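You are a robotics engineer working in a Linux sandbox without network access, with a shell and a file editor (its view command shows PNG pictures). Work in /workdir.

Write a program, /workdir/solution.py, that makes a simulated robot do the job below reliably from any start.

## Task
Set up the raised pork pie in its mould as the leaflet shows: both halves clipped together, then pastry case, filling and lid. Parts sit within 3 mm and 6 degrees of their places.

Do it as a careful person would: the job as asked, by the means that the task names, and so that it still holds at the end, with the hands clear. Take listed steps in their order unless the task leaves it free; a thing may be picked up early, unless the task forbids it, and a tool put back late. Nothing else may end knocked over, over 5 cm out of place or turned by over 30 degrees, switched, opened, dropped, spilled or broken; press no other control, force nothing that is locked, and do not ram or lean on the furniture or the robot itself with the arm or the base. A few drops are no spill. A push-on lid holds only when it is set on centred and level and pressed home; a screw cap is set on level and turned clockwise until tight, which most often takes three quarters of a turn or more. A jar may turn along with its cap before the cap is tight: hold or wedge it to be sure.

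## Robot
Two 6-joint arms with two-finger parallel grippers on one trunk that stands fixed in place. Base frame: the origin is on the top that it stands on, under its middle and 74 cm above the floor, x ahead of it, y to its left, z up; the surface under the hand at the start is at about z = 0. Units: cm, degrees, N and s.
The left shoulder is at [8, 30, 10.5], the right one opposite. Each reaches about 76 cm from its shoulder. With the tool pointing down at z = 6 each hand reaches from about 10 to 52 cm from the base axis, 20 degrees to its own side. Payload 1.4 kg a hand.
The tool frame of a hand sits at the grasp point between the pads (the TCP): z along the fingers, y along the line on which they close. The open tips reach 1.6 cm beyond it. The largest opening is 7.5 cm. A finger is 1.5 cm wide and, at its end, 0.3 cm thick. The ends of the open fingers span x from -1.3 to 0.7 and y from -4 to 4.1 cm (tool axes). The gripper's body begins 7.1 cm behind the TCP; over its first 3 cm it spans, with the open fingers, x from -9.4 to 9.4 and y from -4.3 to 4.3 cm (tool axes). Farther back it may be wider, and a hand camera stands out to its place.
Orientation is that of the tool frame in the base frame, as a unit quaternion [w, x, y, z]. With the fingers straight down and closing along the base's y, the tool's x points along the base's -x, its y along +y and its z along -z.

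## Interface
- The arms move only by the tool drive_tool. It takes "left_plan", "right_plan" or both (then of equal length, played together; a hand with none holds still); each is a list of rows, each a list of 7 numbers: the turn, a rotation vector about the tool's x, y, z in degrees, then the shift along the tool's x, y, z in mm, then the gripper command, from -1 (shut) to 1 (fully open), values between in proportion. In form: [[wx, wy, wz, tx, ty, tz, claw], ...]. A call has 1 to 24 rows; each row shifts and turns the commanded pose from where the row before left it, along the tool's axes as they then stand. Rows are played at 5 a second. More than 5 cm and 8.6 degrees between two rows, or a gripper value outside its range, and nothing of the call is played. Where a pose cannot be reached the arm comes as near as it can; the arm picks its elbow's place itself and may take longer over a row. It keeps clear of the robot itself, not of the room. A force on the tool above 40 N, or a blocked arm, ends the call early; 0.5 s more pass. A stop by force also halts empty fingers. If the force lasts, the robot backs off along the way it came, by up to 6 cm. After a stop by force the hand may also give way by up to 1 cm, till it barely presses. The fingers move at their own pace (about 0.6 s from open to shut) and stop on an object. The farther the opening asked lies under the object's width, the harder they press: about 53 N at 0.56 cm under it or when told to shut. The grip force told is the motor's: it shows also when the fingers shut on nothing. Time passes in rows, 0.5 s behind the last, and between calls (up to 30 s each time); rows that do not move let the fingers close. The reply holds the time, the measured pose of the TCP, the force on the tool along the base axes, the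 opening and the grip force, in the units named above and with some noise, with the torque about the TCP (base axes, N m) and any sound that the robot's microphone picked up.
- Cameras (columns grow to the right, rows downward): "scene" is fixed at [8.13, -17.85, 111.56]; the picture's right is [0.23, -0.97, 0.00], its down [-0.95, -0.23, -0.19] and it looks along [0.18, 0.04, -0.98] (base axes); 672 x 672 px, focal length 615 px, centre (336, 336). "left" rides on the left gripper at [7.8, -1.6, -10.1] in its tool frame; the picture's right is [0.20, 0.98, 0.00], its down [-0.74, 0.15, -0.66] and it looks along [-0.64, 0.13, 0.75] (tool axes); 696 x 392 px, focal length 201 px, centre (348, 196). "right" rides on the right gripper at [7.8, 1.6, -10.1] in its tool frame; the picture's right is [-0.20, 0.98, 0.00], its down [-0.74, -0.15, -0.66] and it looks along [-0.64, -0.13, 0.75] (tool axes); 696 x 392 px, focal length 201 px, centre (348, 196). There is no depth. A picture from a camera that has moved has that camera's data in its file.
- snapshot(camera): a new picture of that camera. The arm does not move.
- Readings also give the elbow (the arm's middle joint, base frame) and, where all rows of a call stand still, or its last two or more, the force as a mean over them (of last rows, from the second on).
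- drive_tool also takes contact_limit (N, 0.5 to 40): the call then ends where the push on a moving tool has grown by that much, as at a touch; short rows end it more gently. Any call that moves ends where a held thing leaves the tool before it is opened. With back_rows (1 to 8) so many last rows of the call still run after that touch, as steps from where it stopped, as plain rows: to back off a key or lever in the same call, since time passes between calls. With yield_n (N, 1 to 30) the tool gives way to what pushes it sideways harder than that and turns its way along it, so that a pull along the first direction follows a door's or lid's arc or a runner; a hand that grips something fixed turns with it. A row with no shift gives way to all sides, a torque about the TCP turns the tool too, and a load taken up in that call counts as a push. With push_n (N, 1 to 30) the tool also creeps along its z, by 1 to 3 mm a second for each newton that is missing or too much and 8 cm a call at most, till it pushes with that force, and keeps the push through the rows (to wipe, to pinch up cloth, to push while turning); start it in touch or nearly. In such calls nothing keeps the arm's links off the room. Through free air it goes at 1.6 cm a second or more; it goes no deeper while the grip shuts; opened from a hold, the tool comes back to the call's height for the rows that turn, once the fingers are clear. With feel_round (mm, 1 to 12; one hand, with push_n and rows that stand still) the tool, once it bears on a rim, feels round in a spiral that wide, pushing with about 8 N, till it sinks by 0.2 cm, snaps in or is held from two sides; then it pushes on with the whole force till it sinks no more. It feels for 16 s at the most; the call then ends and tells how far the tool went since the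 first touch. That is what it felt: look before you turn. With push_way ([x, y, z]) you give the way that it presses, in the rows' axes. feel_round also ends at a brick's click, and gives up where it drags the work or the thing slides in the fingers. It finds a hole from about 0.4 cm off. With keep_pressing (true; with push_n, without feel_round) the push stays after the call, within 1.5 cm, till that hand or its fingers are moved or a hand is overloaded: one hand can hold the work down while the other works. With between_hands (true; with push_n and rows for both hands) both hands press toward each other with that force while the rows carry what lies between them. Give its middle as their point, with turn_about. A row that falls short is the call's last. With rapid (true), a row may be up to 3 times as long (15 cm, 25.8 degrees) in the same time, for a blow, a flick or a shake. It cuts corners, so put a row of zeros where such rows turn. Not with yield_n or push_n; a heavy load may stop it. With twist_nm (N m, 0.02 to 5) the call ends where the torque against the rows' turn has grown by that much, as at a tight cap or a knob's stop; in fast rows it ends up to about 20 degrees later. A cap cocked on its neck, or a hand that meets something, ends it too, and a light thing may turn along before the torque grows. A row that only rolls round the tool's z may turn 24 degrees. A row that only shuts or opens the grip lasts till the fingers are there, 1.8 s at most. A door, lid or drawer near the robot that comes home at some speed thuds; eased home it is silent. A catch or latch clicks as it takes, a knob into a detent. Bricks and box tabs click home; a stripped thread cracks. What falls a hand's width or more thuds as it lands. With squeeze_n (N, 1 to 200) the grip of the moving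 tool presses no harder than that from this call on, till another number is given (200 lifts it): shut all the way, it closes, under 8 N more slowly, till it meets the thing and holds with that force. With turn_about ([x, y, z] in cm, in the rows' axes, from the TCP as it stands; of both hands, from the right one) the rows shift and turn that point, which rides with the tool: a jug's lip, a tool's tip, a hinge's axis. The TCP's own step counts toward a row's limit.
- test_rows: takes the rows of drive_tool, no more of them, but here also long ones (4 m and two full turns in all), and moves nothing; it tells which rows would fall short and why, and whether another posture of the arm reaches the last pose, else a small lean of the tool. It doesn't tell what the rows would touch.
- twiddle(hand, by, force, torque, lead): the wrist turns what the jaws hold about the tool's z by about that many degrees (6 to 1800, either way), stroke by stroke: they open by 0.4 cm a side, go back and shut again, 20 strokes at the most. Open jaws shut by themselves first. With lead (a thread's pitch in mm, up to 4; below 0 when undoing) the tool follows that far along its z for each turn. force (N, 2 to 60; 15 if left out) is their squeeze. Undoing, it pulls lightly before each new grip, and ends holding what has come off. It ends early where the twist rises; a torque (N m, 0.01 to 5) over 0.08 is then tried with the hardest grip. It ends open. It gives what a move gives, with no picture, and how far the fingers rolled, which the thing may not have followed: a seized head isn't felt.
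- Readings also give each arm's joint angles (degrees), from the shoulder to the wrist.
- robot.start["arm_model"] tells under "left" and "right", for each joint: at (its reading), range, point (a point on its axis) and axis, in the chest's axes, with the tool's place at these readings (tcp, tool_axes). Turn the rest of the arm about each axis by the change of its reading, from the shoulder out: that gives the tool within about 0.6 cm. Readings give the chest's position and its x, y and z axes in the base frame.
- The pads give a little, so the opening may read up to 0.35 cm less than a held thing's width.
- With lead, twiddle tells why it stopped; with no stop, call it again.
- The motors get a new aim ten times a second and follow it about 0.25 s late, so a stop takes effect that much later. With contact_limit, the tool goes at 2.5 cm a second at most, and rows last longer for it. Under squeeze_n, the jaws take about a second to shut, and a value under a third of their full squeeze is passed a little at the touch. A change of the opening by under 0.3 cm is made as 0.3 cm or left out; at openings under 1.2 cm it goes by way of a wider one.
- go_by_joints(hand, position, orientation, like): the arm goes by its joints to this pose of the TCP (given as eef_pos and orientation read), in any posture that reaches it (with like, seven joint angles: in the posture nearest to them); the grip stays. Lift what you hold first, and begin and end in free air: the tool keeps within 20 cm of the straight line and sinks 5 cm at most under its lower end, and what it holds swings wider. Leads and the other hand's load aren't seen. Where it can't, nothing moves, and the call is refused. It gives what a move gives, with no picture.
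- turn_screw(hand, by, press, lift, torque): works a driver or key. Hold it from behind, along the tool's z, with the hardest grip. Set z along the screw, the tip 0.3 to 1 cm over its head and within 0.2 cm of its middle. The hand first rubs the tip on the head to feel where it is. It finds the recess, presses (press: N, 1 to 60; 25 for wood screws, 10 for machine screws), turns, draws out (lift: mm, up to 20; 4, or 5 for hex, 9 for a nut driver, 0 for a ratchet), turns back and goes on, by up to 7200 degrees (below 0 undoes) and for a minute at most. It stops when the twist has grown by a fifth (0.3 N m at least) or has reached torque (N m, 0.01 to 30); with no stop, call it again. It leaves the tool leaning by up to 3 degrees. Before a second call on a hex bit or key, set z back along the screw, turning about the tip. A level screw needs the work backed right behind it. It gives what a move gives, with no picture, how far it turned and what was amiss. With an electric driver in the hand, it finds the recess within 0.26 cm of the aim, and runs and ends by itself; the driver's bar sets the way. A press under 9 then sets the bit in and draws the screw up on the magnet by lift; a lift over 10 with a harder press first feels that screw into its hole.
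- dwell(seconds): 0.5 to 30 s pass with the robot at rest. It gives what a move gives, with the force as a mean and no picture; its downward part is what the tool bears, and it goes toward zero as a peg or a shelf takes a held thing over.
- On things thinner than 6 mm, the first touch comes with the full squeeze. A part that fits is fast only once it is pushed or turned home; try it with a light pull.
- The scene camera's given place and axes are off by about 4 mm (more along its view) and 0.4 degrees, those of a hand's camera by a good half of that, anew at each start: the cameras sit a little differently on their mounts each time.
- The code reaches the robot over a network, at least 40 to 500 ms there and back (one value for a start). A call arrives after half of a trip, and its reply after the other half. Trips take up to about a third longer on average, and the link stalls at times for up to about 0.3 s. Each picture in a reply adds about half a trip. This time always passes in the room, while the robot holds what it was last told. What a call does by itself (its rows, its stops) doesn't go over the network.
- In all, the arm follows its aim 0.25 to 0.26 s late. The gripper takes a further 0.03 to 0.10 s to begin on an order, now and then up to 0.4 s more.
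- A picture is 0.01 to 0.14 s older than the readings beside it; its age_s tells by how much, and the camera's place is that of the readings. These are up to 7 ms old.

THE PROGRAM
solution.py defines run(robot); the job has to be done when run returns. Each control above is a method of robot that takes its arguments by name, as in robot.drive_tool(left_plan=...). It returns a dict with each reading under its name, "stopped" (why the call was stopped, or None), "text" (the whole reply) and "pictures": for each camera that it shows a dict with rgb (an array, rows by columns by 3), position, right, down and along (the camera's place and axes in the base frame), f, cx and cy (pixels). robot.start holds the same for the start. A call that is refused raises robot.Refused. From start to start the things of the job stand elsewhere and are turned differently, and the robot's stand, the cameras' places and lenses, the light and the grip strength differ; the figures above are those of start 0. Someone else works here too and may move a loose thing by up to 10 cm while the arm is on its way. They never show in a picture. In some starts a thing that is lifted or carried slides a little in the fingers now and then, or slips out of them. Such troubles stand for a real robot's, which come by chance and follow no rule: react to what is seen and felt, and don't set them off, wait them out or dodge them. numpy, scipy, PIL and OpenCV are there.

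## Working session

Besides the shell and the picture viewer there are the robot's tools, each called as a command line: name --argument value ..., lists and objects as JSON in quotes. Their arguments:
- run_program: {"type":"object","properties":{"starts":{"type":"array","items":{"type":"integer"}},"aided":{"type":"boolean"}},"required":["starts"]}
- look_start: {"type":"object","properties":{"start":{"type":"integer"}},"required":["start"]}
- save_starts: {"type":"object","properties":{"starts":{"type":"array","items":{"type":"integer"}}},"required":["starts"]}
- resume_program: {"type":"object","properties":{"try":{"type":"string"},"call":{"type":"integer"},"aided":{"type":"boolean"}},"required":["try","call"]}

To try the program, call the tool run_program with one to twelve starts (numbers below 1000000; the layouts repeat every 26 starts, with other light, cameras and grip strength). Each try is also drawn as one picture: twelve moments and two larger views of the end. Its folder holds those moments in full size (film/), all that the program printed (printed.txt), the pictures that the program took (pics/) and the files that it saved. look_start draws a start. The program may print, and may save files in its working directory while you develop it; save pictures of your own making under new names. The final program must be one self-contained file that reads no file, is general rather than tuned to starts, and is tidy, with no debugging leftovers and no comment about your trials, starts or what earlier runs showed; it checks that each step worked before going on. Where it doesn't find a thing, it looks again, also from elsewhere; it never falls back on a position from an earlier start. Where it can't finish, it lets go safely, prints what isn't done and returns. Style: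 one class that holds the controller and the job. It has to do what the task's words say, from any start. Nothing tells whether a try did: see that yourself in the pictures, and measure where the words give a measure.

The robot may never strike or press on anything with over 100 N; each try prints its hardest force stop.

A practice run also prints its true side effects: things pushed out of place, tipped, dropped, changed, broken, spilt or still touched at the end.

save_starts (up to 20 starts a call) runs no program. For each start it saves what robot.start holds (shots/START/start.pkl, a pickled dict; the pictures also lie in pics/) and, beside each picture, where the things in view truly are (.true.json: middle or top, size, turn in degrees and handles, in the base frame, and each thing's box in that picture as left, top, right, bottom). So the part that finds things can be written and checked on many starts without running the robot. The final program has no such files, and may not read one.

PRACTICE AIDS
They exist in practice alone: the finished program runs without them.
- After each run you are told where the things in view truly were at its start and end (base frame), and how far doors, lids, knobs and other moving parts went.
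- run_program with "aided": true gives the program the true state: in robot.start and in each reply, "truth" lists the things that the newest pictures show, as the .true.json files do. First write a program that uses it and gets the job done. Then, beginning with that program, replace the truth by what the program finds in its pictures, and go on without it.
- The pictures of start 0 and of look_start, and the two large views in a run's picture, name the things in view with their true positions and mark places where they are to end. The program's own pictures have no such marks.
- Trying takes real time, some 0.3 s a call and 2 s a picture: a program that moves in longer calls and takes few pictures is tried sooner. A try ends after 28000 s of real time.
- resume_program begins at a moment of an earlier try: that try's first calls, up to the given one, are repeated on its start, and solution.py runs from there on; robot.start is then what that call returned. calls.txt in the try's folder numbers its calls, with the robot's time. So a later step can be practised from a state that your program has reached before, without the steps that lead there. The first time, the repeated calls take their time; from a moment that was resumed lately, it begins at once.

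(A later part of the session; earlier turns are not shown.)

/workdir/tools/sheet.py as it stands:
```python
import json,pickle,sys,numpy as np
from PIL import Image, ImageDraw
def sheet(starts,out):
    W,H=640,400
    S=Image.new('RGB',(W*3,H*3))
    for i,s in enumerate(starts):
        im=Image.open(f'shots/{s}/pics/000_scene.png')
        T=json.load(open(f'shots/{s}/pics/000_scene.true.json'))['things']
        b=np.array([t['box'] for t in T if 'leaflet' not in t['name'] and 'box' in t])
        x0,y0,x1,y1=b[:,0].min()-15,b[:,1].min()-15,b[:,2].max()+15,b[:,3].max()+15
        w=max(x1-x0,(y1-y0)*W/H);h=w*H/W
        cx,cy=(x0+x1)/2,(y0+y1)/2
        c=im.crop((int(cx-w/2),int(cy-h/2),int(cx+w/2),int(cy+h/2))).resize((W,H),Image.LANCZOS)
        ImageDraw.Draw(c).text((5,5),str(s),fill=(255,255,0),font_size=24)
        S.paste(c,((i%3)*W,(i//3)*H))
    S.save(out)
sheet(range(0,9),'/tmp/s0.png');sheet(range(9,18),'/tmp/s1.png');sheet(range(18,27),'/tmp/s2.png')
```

run_program --starts '[0]' --aided true

```text
start 0: the program crashed; ended at 6 s after 4 calls; force stops 0; side effects: none; picture: runs/004_start0/film.png
truly, at the start (base frame, cm): mould half middle [28.0, -5.2, 4.1], turned -19.0 degrees; mould half middle [44.2, -12.6, 4.1], turned 18.0 degrees; mould clip middle [24.5, -14.0, 4.3], turned -90.0 degrees; mould clip middle [24.5, -40.0, 4.3], turned -90.0 degrees; pastry case middle [45.8, -46.5, 4.3], turned 142.0 degrees; pork filling middle [16.8, -48.5, 2.3], turned 92.0 degrees; pastry lid middle [33.5, -47.0, 3.7], turned -90.0 degrees; mould base middle [34.0, -27.0, 1.9], turned -90.0 degrees; red prep board middle [34.0, -27.0, 1.8], turned -90.0 degrees
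truly, at the end (base frame, cm): mould half middle [28.0, -5.2, 4.1], turned -19.0 degrees; mould half middle [44.2, -12.6, 4.1], turned 18.0 degrees; mould clip middle [24.5, -14.0, 4.3], turned -90.0 degrees; mould clip middle [24.5, -40.0, 4.3], turned -90.0 degrees; pastry case middle [45.8, -46.5, 4.3], turned 142.0 degrees; pork filling middle [16.8, -48.5, 2.3], turned 92.0 degrees; pastry lid middle [33.5, -47.0, 3.7], turned -90.0 degrees; mould base middle [34.0, -27.0, 1.9], turned -90.0 degrees; red prep board middle [34.0, -27.0, 1.8], turned -90.0 degrees; pork pie leaflet middle [62.7, -16.3, 13.3], turned -91.0 degrees
 -46.5, 4.3], 'size': [8.8, 6.0, 5.6], 'yaw': 142.0, 'tilt': 0, 'foot_top_z': [1.5, 7.1]}, {'name': 'pork filling', 'centre': [16.8, -48.5, 2.3], 'size': [7.4, 4.6, 4.1], 'yaw': 92.0, 'tilt': 90, 'foot_top_z': [-0.4, 5.0]}, {'name': 'pastry lid', 'centre': [33.5, -47.0, 3.7], 'size': [9.2, 6.4, 2.8], 'yaw': -90.0, 'tilt': 0, 'foot_top_z': [2.3, 5.1]}, {'name': 'mould base', 'centre': [34.0, -27.0, 1.9], 'size': [16.0, 9.0, 0.7], 'yaw': -90.0, 'tilt': 0, 'foot_top_z': [1.5, 2.2]}, {'name': 'red prep board', 'centre': [34.0, -27.0, 1.8], 'size': [56.0, 28.0, 3.5], 'yaw': -90.0, 'tilt': 0, 'foot_top_z': [0.0, 3.5]}]
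go [ 30. -45.  16.] -> [29.96, -45.06, 15.45] [-0.34  0.69 -0.34] [-27.9, 11.8, 0.0, 85.0, 84.0, 90.0, -28.3] [-1.5, 0.0, -1.9] None [] 1.6 2.7
clock: 2.7
left_eef_pos: [39.71, 29.54, 11.29]
left_orientation: [-0.008, 0.0, 1.0, -0.004]
left_force: [0.6, 0.1, 0.1]
left_mean force: [0.03, 0.05, 0.17]
left_wrist_torque: [-0.01, -0.02, 0.01]
left_gripper_width: 7.49
left_grasp_force: 0.0
left_joint angles: [0.5, 25.3, 0.0, 76.4, 79.2, 89.6, 0.6]
left_elbow: [19.3, 29.91, 34.39]
right_eef_pos: [29.96, -45.06, 15.45]
right_orientation: [-0.006, -0.003, 1.0, 0.003]
right_force: [-1.5, 0.0, -1.9]
right_mean force: [-0.57, 0.17, -0.93]
right_wrist_torque: [0.0, -0.03, 0.04]
right_gripper_width: 7.49
right_grasp_force: 0.0
right_joint angles: [-27.9, 11.8, 0.0, 85.0, 84.0, 90.0, -28.3]
right_elbow: [12.51, -33.52, 36.3]
right joints allow a turn about the tool's z of: [150.0, -90.0]
chest position: [0.01, -0.0, 10.51]
chest axes: [[1.0, 0.0, 0.0], [0.0, 1.0, 0.0], [0.0, 0.0, 1.0]]
go [ 30. -45.  16.] -> [29.97, -45.05, 15.47] [-0.34  0.57 -0.23] [-27.9, 11.7, 0.0, 84.9, 84.0, 90.0, -28.1] [0.6, -0.3, -0.3] None [] 0.8 4.2
go [ 30. -45.  16.] -> [29.98, -45.05, 15.48] [-0.34  0.57 -0.23] [-27.9, 11.7, 0.0, 84.9, 84.0, 90.0, -28.1] [-0.7, -0.2, -0.3] None [] 0.8 5.6
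Traceback (most recent call last):
  File "solution.py", line 35, in run
    r=snap(h);print(r['text'])
  File "solution.py", line 30, in snap
    t=time.time();r=robot.snapshot(camera=c);log.append(r);print('snap',c,round(time.time()-t,1),r['clock']);return r
                                                                                                 ~^^^^^^^^^
KeyError: 'clock'
```

```bash
cd /workdir; head -c 700 runs/004_start0/printed.txt; ls -R runs/004_start0 | head -30; cat runs/004_start0/calls.txt; sed -i "s/,r\['clock'\]);return r/,list(r));return r/" solution.py; grep -n "snap'" solution.py
```

```text
True
[{'name': 'mould half', 'centre': [28.0, -5.2, 4.1], 'size': [13.2, 3.3, 5.2], 'yaw': -19.0, 'tilt': 0, 'foot_top_z': [1.5, 6.7]}, {'name': 'mould half', 'centre': [44.2, -12.6, 4.1], 'size': [13.2, 3.3, 5.2], 'yaw': 18.runs/004_start0:
calls.txt
film
film.png
pics
printed.txt
solution.py

runs/004_start0/film:
00_0s.png
01_0s.png
02_0s.png
03_6s.png
04_6s.png
05_6s.png
06_6s.png
07_6s.png
08_6s.png
09_6s.png
10_6s.png
11_6s.png

runs/004_start0/pics:
000_left.json
000_left.png
000_right.json
000_right.png
000_scene.json
000_scene.png
005_right.json
1 2.7 s drive_tool
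2 4.2 s drive_tool
3 5.6 s drive_tool
4 5.9 s snapshot
30:        t=time.time();r=robot.snapshot(camera=c);log.append(r);print('snap',c,round(time.time()-t,1),list(r));return r
```

run_program --starts '[0]' --aided true

```text
start 0: the program ran to its end; ended at 52 s after 32 calls; force stops 0; side effects: none; picture: runs/005_start0/film.png
truly, at the start (base frame, cm): mould half middle [28.0, -5.2, 4.1], turned -19.0 degrees; mould half middle [44.2, -12.6, 4.1], turned 18.0 degrees; mould clip middle [24.5, -14.0, 4.3], turned -90.0 degrees; mould clip middle [24.5, -40.0, 4.3], turned -90.0 degrees; pastry case middle [45.8, -46.5, 4.3], turned 142.0 degrees; pork filling middle [16.8, -48.5, 2.3], turned 92.0 degrees; pastry lid middle [33.5, -47.0, 3.7], turned -90.0 degrees; mould base middle [34.0, -27.0, 1.9], turned -90.0 degrees; red prep board middle [34.0, -27.0, 1.8], turned -90.0 degrees
truly, at the end (base frame, cm): mould half middle [28.0, -5.2, 4.1], turned -19.0 degrees; mould half middle [44.2, -12.6, 4.1], turned 18.0 degrees; mould clip middle [24.5, -14.0, 4.3], turned -90.0 degrees; mould clip middle [24.5, -40.0, 4.3], turned -90.0 degrees; pastry case middle [45.8, -46.5, 4.3], turned 142.0 degrees; pork filling middle [16.8, -48.5, 2.3], turned 92.0 degrees; pastry lid middle [33.5, -47.0, 3.7], turned -90.0 degrees; mould base middle [34.0, -27.0, 1.9], turned -90.0 degrees; red prep board middle [34.0, -27.0, 1.8], turned -90.0 degrees; pork pie leaflet middle [62.7, -16.3, 13.3], turned -91.0 degrees
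ap right 0.6 ['stopped', 'text', 'taken', 'truth', 'pictures']
go [ 34. -27.  12.] -> [33.87, -26.94, 11.39] [-0.46  1.03 -0.23] [5.1, 12.3, 0.0, 93.7, 75.0, 89.4, 4.9] [0.5, 0.8, 0.0] None [] 1.0 13.4
go [ 24.5 -33.   12. ] -> [24.87, -33.16, 11.98] [-0.16 -0.32 -0.49] [-21.6, -15.3, 0.0, 118.9, 76.1, 90.2, 67.9] [0.0, 0.1, 0.7] None [] 2.0 17.2
snap right 0.6 ['stopped', 'text', 'taken', 'truth', 'pictures']
go [ 24.5 -40.   12. ] -> [24.21, -39.76, 11.84] [ 0.65 -0.16  0.16] [-37.6, -8.7, 0.0, 114.1, 75.0, 90.5, 52.6] [-1.2, 0.8, -0.1] None [] 1.0 19.5
snap right 0.5 ['stopped', 'text', 'taken', 'truth', 'pictures']
go [ 24.5 -40.   11. ] -> [24.84, -40.07, 11.05] [0.65 0.32 0.4 ] [-16.6, -17.2, 0.0, 122.5, 74.0, 90.1, -106.2] [0.6, 0.6, 0.3] None [] 1.1 27.3
snap right 0.6 ['stopped', 'text', 'taken', 'truth', 'pictures']
go [ 24.5 -40.   11. ] -> [24.13, -39.88, 10.85] [-0.11  0.23 -0.8 ] [-23.5, -5.3, 0.0, 113.5, 72.1, 90.1, -24.3] [-1.1, 0.8, -0.9] None [] 2.3 31.6
snap right 0.7 ['stopped', 'text', 'taken', 'truth', 'pictures']
go [ 33.5 -47.    9. ] -> [33.36, -46.89, 9.1] [ 0.46 -0.34 -0.11] [-27.9, 19.0, 0.0, 89.9, 70.5, 90.1, -28.0] [-1.8, 1.1, -0.1] None [] 1.3 34.2
snap right 0.5 ['stopped', 'text', 'taken', 'truth', 'pictures']
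go [ 45.8 -46.5  11. ] -> [43.72, -46.75, 10.69] [ 0.46 -0.8  -0.23] [-21.7, 43.8, 0.0, 47.9, 87.3, 90.1, -21.8] [1.9, -1.3, 0.4] None [] 1.3 36.6
snap right 0.5 ['stopped', 'text', 'taken', 'truth', 'pictures']
go [ 44.2 -12.6  11. ] -> [42.08, -12.72, 10.75] [-0.35 -0.75 -0.19] [24.8, 40.7, 0.0, 53.2, 85.4, 89.8, 6.6] [-2.1, 0.1, -1.3] None [] 2.0 40.8
snap right 0.5 ['stopped', 'text', 'taken', 'truth', 'pictures']
go [28. -7. 11.] -> [26.02, -7.03, 10.27] [ 0.26  0.19 -0.24] [41.7, 11.9, 0.0, 96.6, 72.0, 90.0, 60.6] [1.2, -0.2, -0.5] None [] 1.4 43.7
snap right 0.6 ['stopped', 'text', 'taken', 'truth', 'pictures']
go [28. -7. 11.] -> [26.02, -7.04, 10.27] [ 0.26  0.19 -0.24] [41.7, 11.9, 0.0, 96.6, 72.0, 90.0, 60.5] [-0.6, 1.3, 0.2] None [] 0.9 45.9
snap right 0.5 ['stopped', 'text', 'taken', 'truth', 'pictures']
go [28. -7. 11.] -> [26.01, -7.04, 10.27] [ 0.26  0.19 -0.24] [41.7, 11.9, 0.0, 96.6, 72.0, 90.0, 60.5] [0.5, 0.7, 0.0] None [] 1.1 48.0
snap right 0.6 ['stopped', 'text', 'taken', 'truth', 'pictures']
go [ 28. -25.  14.] -> [26.22, -24.97, 13.3] [ 0.36 -0.64  0.11] [8.8, -6.0, 0.0, 108.4, 77.2, 90.5, 27.9] [0.7, -0.7, 1.2] None [] 1.7 51.1
snap scene 0.8 ['stopped', 'text', 'taken', 'truth', 'pictures']
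```

```bash
cd /workdir; cat runs/005_start0/printed.txt | sed -n 28,45p | cut -c1-300; ls runs/005_start0/pics | grep png; cat > tools/mont.py <<'E'
import sys
from PIL import Image, ImageDraw
out=sys.argv[1];cols=int(sys.argv[2]);sc=float(sys.argv[3]);fs=sys.argv[4:]
ims=[Image.open(f).convert('RGB') for f in fs]
W=int(max(i.width for i in ims)*sc);H=int(max(i.height for i in ims)*sc)
S=Image.new('RGB',(W*cols,H*((len(ims)+cols-1)//cols)))
for i,(f,im) in enumerate(zip(fs,ims)):
    c=im.resize((int(im.width*sc),int(im.height*sc)),Image.LANCZOS)
    ImageDraw.Draw(c).text((5,5),f.split('/')[-1],fill=(255,255,0),font_size=16)
    S.paste(c,((i%cols)*W,(i//cols)*H))
S.save(out)
E
python3 tools/mont.py /tmp/a.png 3 1 $(ls runs/005_start0/pics/*right.png | tail -n +2)
```

```text
go [ 30. -45.  16.] -> [29.98, -45.05, 15.48] [-0.34  0.57 -0.23] [-27.9, 11.7, 0.0, 84.9, 84.0, 90.0, -28.1] [-0.7, -0.2, -0.3] None [] 0.8 5.6
snap right 0.7 ['stopped', 'text', 'taken', 'truth', 'pictures']
taken
go [ 34. -27.  16.] -> [33.95, -26.98, 15.97] [-0.57 -0.34 -0.34] [5.1, 11.8, 0.0, 83.6, 84.2, 89.4, 4.8] [-1.1, 0.1, -1.2] None [] 1.6 8.7
snap right 0.5 ['stopped', 'text', 'taken', 'truth', 'pictures']
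go [ 34. -27.   6.] -> [34.16, -26.94, 6.46] [-0.69 -0.57 -0.23] [5.1, 12.8, 0.0, 104.0, 62.5, 89.4, 4.9] [-0.9, 0.2, -0.9] None [] 1.2 11.2
snap right 0.6 ['stopped', 'text', 'taken', 'truth', 'pictures']
go [ 34. -27.  12.] -> [33.87, -26.94, 11.39] [-0.46  1.03 -0.23] [5.1, 12.3, 0.0, 93.7, 75.0, 89.4, 4.9] [0.5, 0.8, 0.0] None [] 1.0 13.4
go [ 24.5 -33.   12. ] -> [24.87, -33.16, 11.98] [-0.16 -0.32 -0.49] [-21.6, -15.3, 0.0, 118.9, 76.1, 90.2, 67.9] [0.0, 0.1, 0.7] None [] 2.0 17.2
snap right 0.6 ['stopped', 'text', 'taken', 'truth', 'pictures']
go [ 24.5 -40.   12. ] -> [24.21, -39.76, 11.84] [ 0.65 -0.16  0.16] [-37.6, -8.7, 0.0, 114.1, 75.0, 90.5, 52.6] [-1.2, 0.8, -0.1] None [] 1.0 19.5
snap right 0.5 ['stopped', 'text', 'taken', 'truth', 'pictures']
go [ 24.5 -40.   11. ] -> [24.84, -40.07, 11.05] [0.65 0.32 0.4 ] [-16.6, -17.2, 0.0, 122.5, 74.0, 90.1, -106.2] [0.6, 0.6, 0.3] None [] 1.1 27.3
snap right 0.6 ['stopped', 'text', 'taken', 'truth', 'pictures']
go [ 24.5 -40.   11. ] -> [24.13, -39.88, 10.85] [-0.11  0.23 -0.8 ] [-23.5, -5.3, 0.0, 113.5, 72.1, 90.1, -24.3] [-1.1, 0.8, -0.9] None [] 2.3 31.6
snap right 0.7 ['stopped', 'text', 'taken', 'truth', 'pictures']
go [ 33.5 -47.    9. ] -> [33.36, -46.89, 9.1] [ 0.46 -0.34 -0.11] [-27.9, 19.0, 0.0, 89.9, 70.5, 90.1, -28.0] [-1.8, 1.1, -0.1] None [] 1.3 34.2
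snap right 0.5 ['stopped', 'text', 'taken', 'truth', 'pictures']
000_left.png
000_right.png
000_scene.png
005_right.png
007_right.png
010_right.png
014_right.png
016_right.png
020_right.png
023_right.png
025_right.png
027_right.png
030_right.png
033_right.png
035_right.png
037_right.png
040_scene.png
```

View /tmp/a.png

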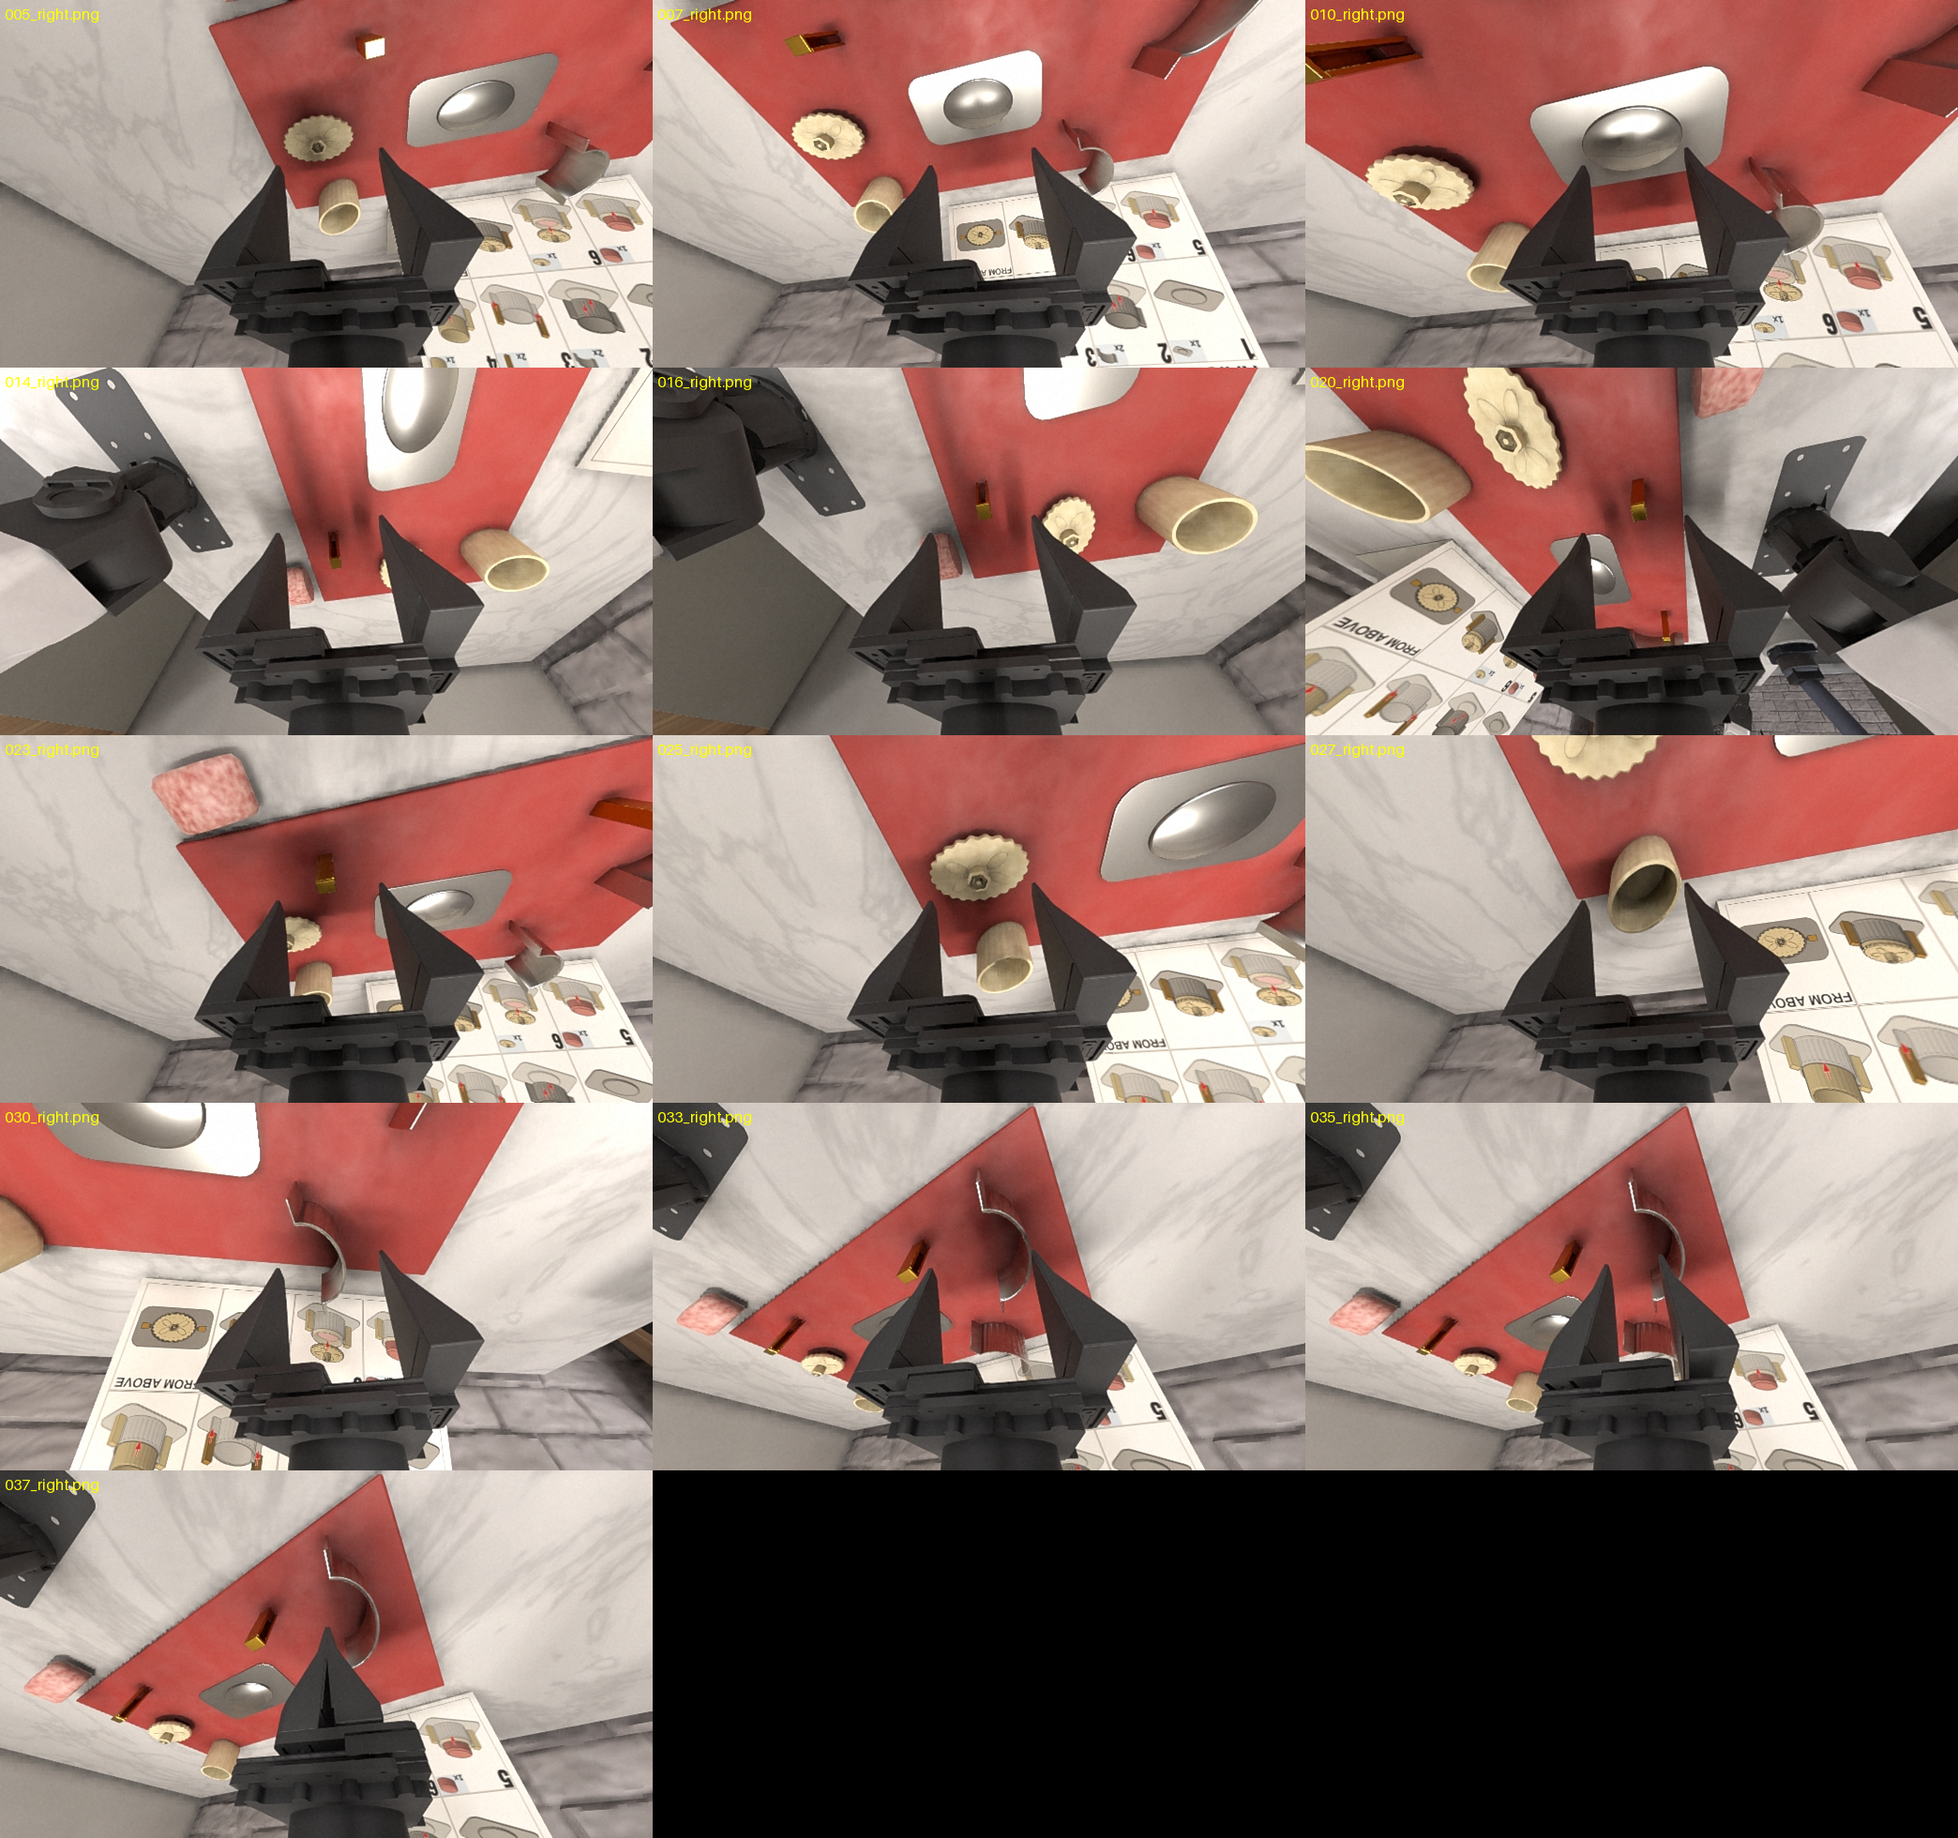

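```bash
cd /workdir; cat > tools/crop.py <<'E'
import sys
from PIL import Image, ImageDraw
# out cols size  file:x0,y0,x1,y1 ...
out=sys.argv[1];cols=int(sys.argv[2]);W=int(sys.argv[3]);items=sys.argv[4:]
cs=[]
for it in items:
    f,b=it.split(':');b=[int(x) for x in b.split(',')]
    im=Image.open(f).convert('RGB').crop(b);s=W/im.width
    c=im.resize((W,int(im.height*s)),Image.BICUBIC);ImageDraw.Draw(c).text((5,5),f.split('/')[-1],fill=(255,255,0),font_size=16);cs.append(c)
H=max(c.height for c in cs)
S=Image.new('RGB',(W*cols,H*((len(cs)+cols-1)//cols)))
for i,c in enumerate(cs): S.paste(c,((i%cols)*W,(i//cols)*H))
S.save(out)
E
P=runs/005_start0/pics; python3 tools/crop.py /tmp/a.png 3 640 $P/010_right.png:0,10,140,110 $P/007_right.png:125,10,225,80 $P/016_right.png:305,105,405,175 $P/020_right.png:305,105,405,175 $P/010_right.png:230,60,460,215 $P/010_right.png:50,140,200,240 $P/030_right.png:240,70,440,220 $P/037_right.png:280,60,480,220 $P/023_right.png:150,10,300,115
```

```text
(no output)
```

View /tmp/a.png

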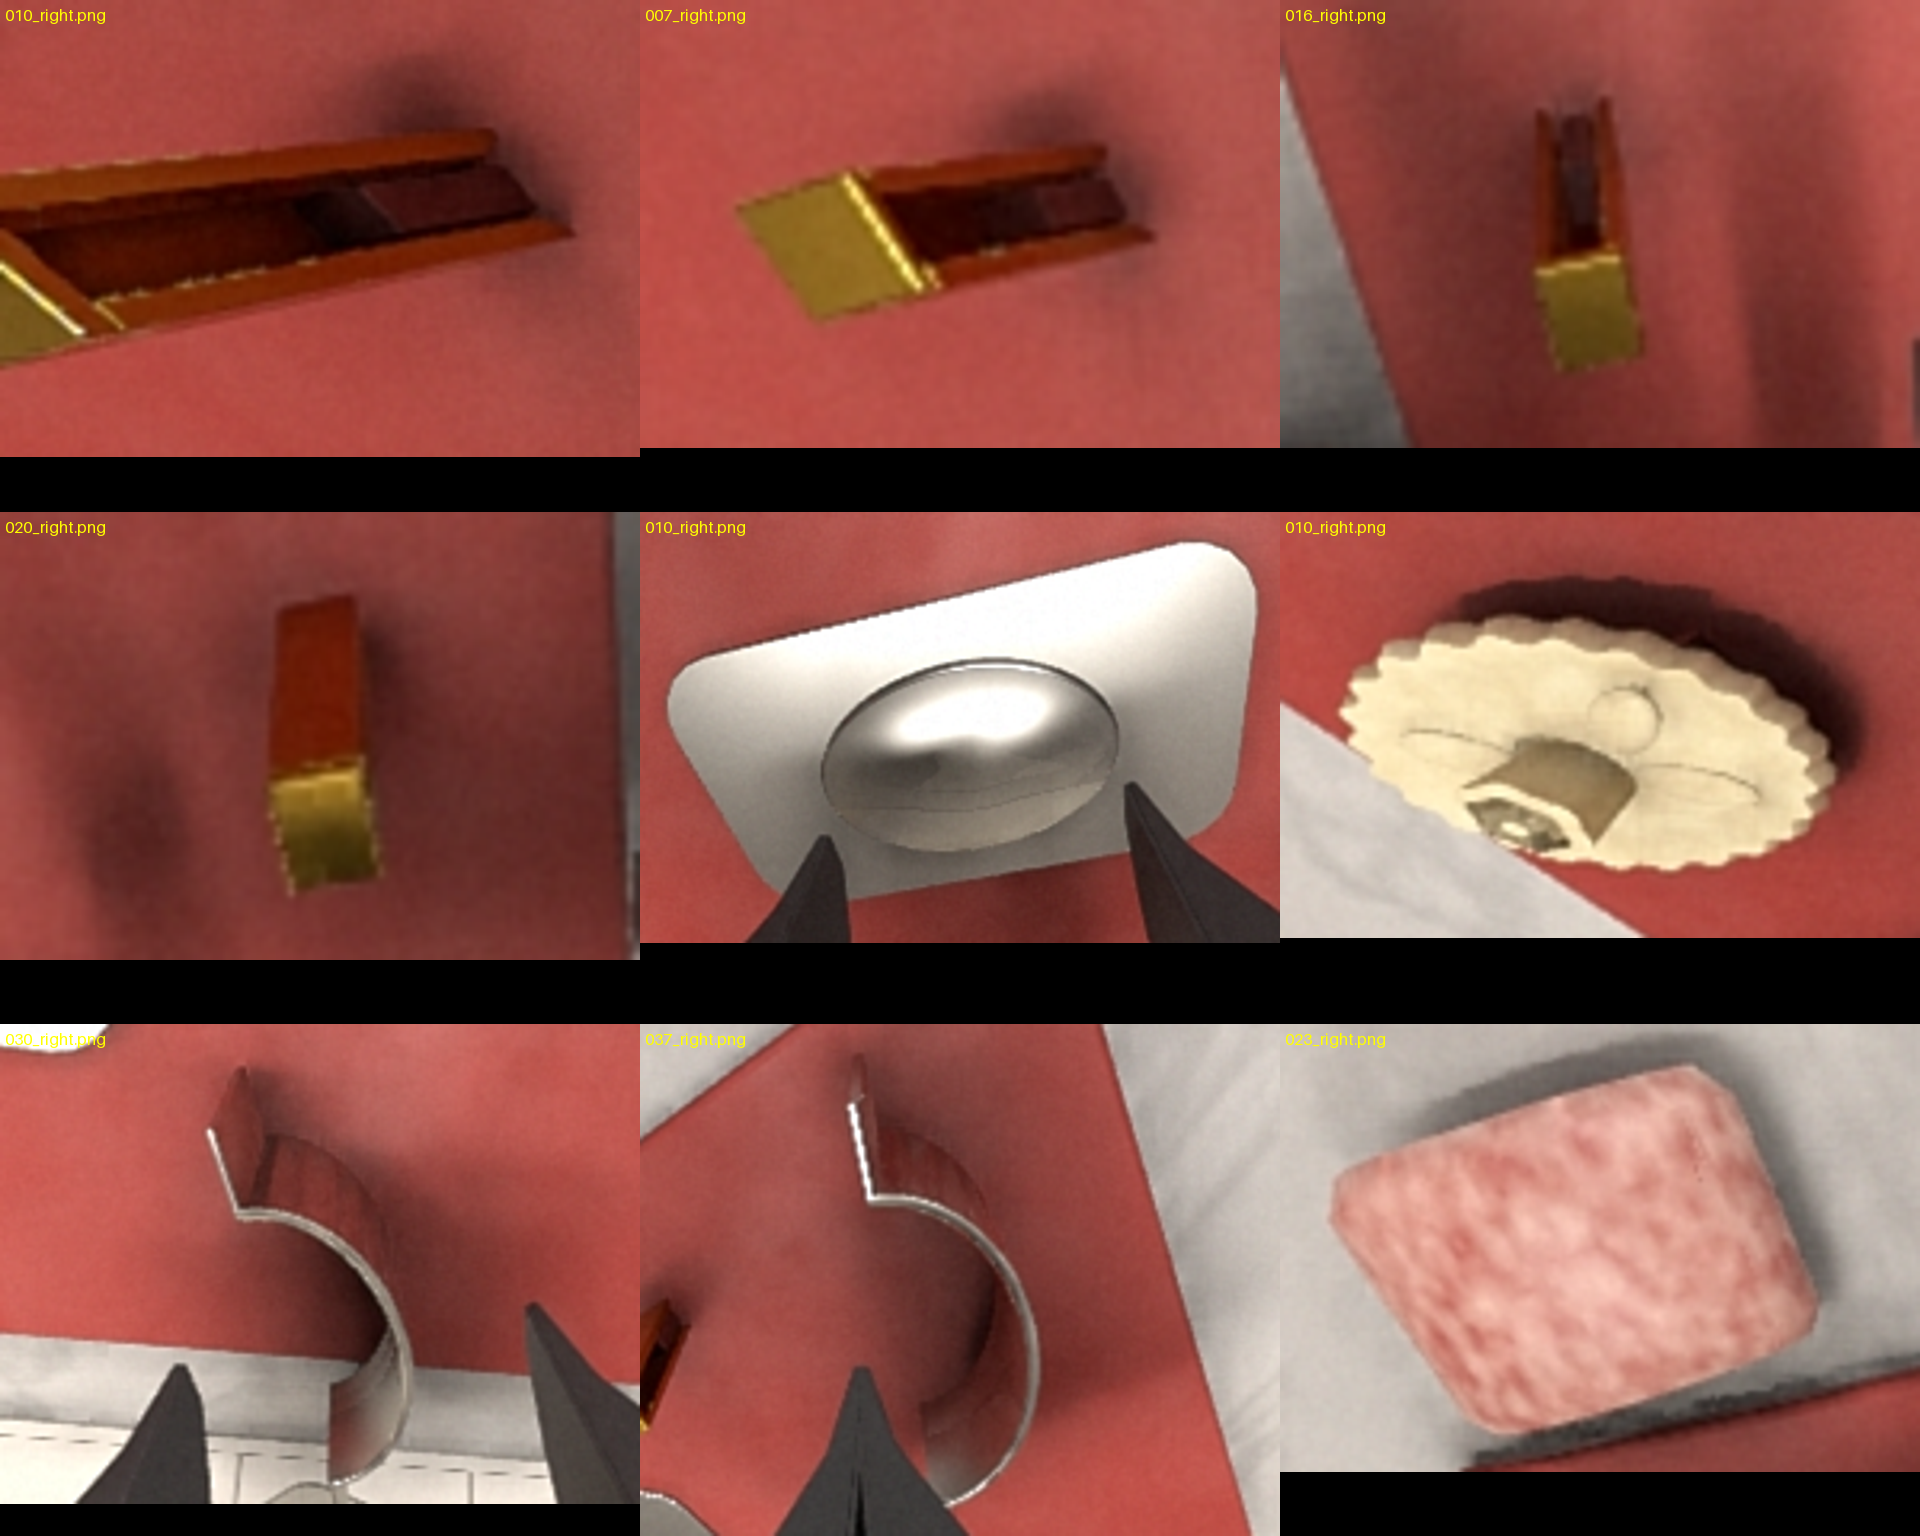

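```bash
cd /workdir; mkdir -p dev; cat > dev/core.py <<'E'
import numpy as np, cv2
from types import SimpleNamespace as Bag
from scipy.spatial.transform import Rotation

def rot(v):
    return cv2.Rodrigues(np.radians(np.asarray(v,float)))[0]
def rotvec(R):
    return np.degrees(Rotation.from_matrix(R[:3,:3]).as_rotvec())
def frame(p=(0,0,0),R=None):
    T=np.eye(4);T[:3,3]=p
    if R is not None:T[:3,:3]=R
    return T
def inv(T): return frame(-T[:3,:3].T@T[:3,3],T[:3,:3].T)
def apply(T,P): return np.asarray(P)@T[:3,:3].T+T[:3,3]
def unit(v): return v/(np.linalg.norm(v,axis=-1,keepdims=True)+1e-12)
def read_pose(r,h):
    q=r[h+'_orientation'];return frame(r[h+'_eef_pos'],Rotation.from_quat([q[1],q[2],q[3],q[0]]).as_matrix())
def oval(a,b,z,n=32):
    t=np.arange(n)*2*np.pi/n
    return np.c_[a*np.cos(t),b*np.sin(t),np.full(n,z)]
def rect(a,b,z,r=0.,c=(0,0)):
    t=np.radians(np.linspace(0,90,5) if r else [45])
    P=[(c[0]+sx*(a-r)+r*np.cos(u+k*np.pi/2),c[1]+sy*(b-r)+r*np.sin(u+k*np.pi/2),z) for k,(sx,sy) in enumerate([(1,1),(-1,1),(-1,-1),(1,-1)]) for u in t]
    return np.array(P)
def solid(*lofts,crease=35):
    V,F=[],[]
    for rings in lofts:
        o=sum(map(len,V));n=len(rings[0]);m=len(rings);P=np.vstack(rings);f=[]
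        for k in range(m-1):
            for i in range(n):
                a,b=k*n+i,k*n+(i+1)%n
                f+=[(a,b,b+n),(a,b+n,a+n)]
        f+=[(0,i+1,i) for i in range(1,n-1)]+[((m-1)*n,(m-1)*n+i,(m-1)*n+i+1) for i in range(1,n-1)]
        f=np.array(f)
        if np.linalg.det(P[f]).sum()<0:f=f[:,::-1]
        V.append(P);F.append(f+o)
    V,F=np.vstack(V),np.vstack(F)
    N=unit(np.cross(V[F[:,1]]-V[F[:,0]],V[F[:,2]]-V[F[:,0]]))
    sides={}
    for k,f in enumerate(F):
        for i in range(3):sides.setdefault(tuple(sorted((f[i],f[i-1]))),[]).append(k)
    E=np.array(list(sides));S=np.array(list(sides.values()))
    c=(N[S[:,0]]*N[S[:,1]]).sum(1);k=c<0.99999
    return Bag(V=V,F=F,N=N,D=(N*V[F[:,0]]).sum(1),E=E[k],S=S[k],sharp=c[k]<np.cos(np.radians(crease)),r=np.linalg.norm(V,axis=1).max())
def view_of(pic):
    R=np.array([pic['right'],pic['down'],pic['along']]).T
    U,_,W=np.linalg.svd(R)
    return Bag(T=frame(pic['position'],U@W),f=pic['f'],c=np.array([pic['cx'],pic['cy']])-0.5,rgb=pic['rgb'],img=cv2.GaussianBlur(pic['rgb'].astype(np.float32),(0,0),0.6),blockers=[])
def project(v,C):
    return C[...,:2]/np.maximum(C[...,2:],0.5)*v.f+v.c
def hidden(mesh,M,C,gap=0.12):
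    eye=inv(M)[:3,3]
    tri=apply(M,mesh.V)[mesh.F[mesh.N@eye-mesh.D>1e-3]]
    if not len(tri) or not len(C):return np.zeros(len(C),bool)
    lam=(np.linalg.inv(tri.transpose(0,2,1)).reshape(-1,3).astype(np.float32)@C.T.astype(np.float32)).reshape(len(tri),3,-1)
    return ((lam.min(1)>0)&(lam.sum(1)>1+gap/np.linalg.norm(C,axis=1))).any(0)
def outline(mesh,T,v,step=3.,others=(),only_rim=False):
    M=inv(v.T)@T;eye=inv(M)[:3,3]
    front=(mesh.N@eye>mesh.D)[mesh.S]
    rim=front[:,0]!=front[:,1]
    k=rim if only_rim else rim|(mesh.sharp&front.any(1))
    A,B=mesh.V[mesh.E[k,0]],mesh.V[mesh.E[k,1]]
    out=unit(mesh.N[mesh.S[k]].sum(1));rim=rim[k]
    L=np.linalg.norm(B-A,axis=1)*v.f/np.maximum(np.linalg.norm((A+B)/2-eye,axis=1),8)
    s=np.r_[0,np.cumsum(L)];u=np.arange(step/2,s[-1],step);i=np.searchsorted(s,u)-1
    P=A[i]+((u-s[i])/L[i])[:,None]*(B-A)[i];D=unit(B-A)[i]
    flip=(np.cross(P-eye,D)*out[i]).sum(1)<0
    D[flip]*=-1
    C=apply(M,P);p=project(v,C);h,w=v.img.shape[:2]
    ok=(C[:,2]>2)&(p[:,0]>3)&(p[:,1]>3)&(p[:,0]<w-4)&(p[:,1]<h-4)
    for m,X in [(mesh,T)]+list(others)+v.blockers:
        ok[ok]=~hidden(m,inv(v.T)@X,C[ok])
    return P[ok],D[ok],rim[i][ok]
def normals(v,M,P,D):
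    C=apply(M,P);n=unit(np.cross(C,D@M[:3,:3].T)[:,:2])
    return C,project(v,C),n
def sample(img,p):
    p=p.astype(np.float32)
    return cv2.remap(img,p[...,0],p[...,1],cv2.INTER_LINEAR,borderMode=cv2.BORDER_REPLICATE)
def redness(c):
    return (c[...,0]-np.maximum(c[...,1],c[...,2]))/(c[...,0]+12)
def draw(v,items,sc=2,box=None):
    im=cv2.resize(v.rgb,None,fx=sc,fy=sc,interpolation=cv2.INTER_CUBIC)
    for m,T,*col in items:
        P,D,_=outline(m,T,v,step=2.5)
        for q in (project(v,apply(inv(v.T)@T,P))+.5)*sc-.5:
            cv2.circle(im,(int(round(q[0]*16)),int(round(q[1]*16))),10 if sc<4 else 20,col[0] if col else (0,255,0),-1,cv2.LINE_AA,4)
    if box is not None: im=im[box[1]*sc:box[3]*sc,box[0]*sc:box[2]*sc]
    return im
def sheet(ims,cols,out):
    from PIL import Image
    H=max(i.shape[0] for i in ims);W=max(i.shape[1] for i in ims)
    S=np.zeros((H*((len(ims)+cols-1)//cols),W*cols,3),np.uint8)
    for k,i in enumerate(ims):S[k//cols*H:k//cols*H+i.shape[0],k%cols*W:k%cols*W+i.shape[1]]=i
    Image.fromarray(S).save(out)
E
cat > dev/t1.py <<'E'
import pickle,sys
from core import *
log=pickle.load(open('../runs/005_start0/log.pkl','rb'))
board=solid([rect(28,14,0),rect(28,14,1.5)])
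base=solid([rect(8,4.5,1.5,1.5),rect(8,4.5,1.8,1.5)],[oval(4.4,3,1.8),oval(4.4,3,2.2)])
B=frame([34,-27,0],rot([0,0,-90]))
ims=[]
for r in log:
    for c,p in r['pictures'].items():
        if c=='right': ims.append(draw(view_of(p),[(board,B),(base,B)],1))
sheet(ims[:9],3,'/tmp/a.png')
E
cd dev; python3 t1.py
```

```text
(no output)
```

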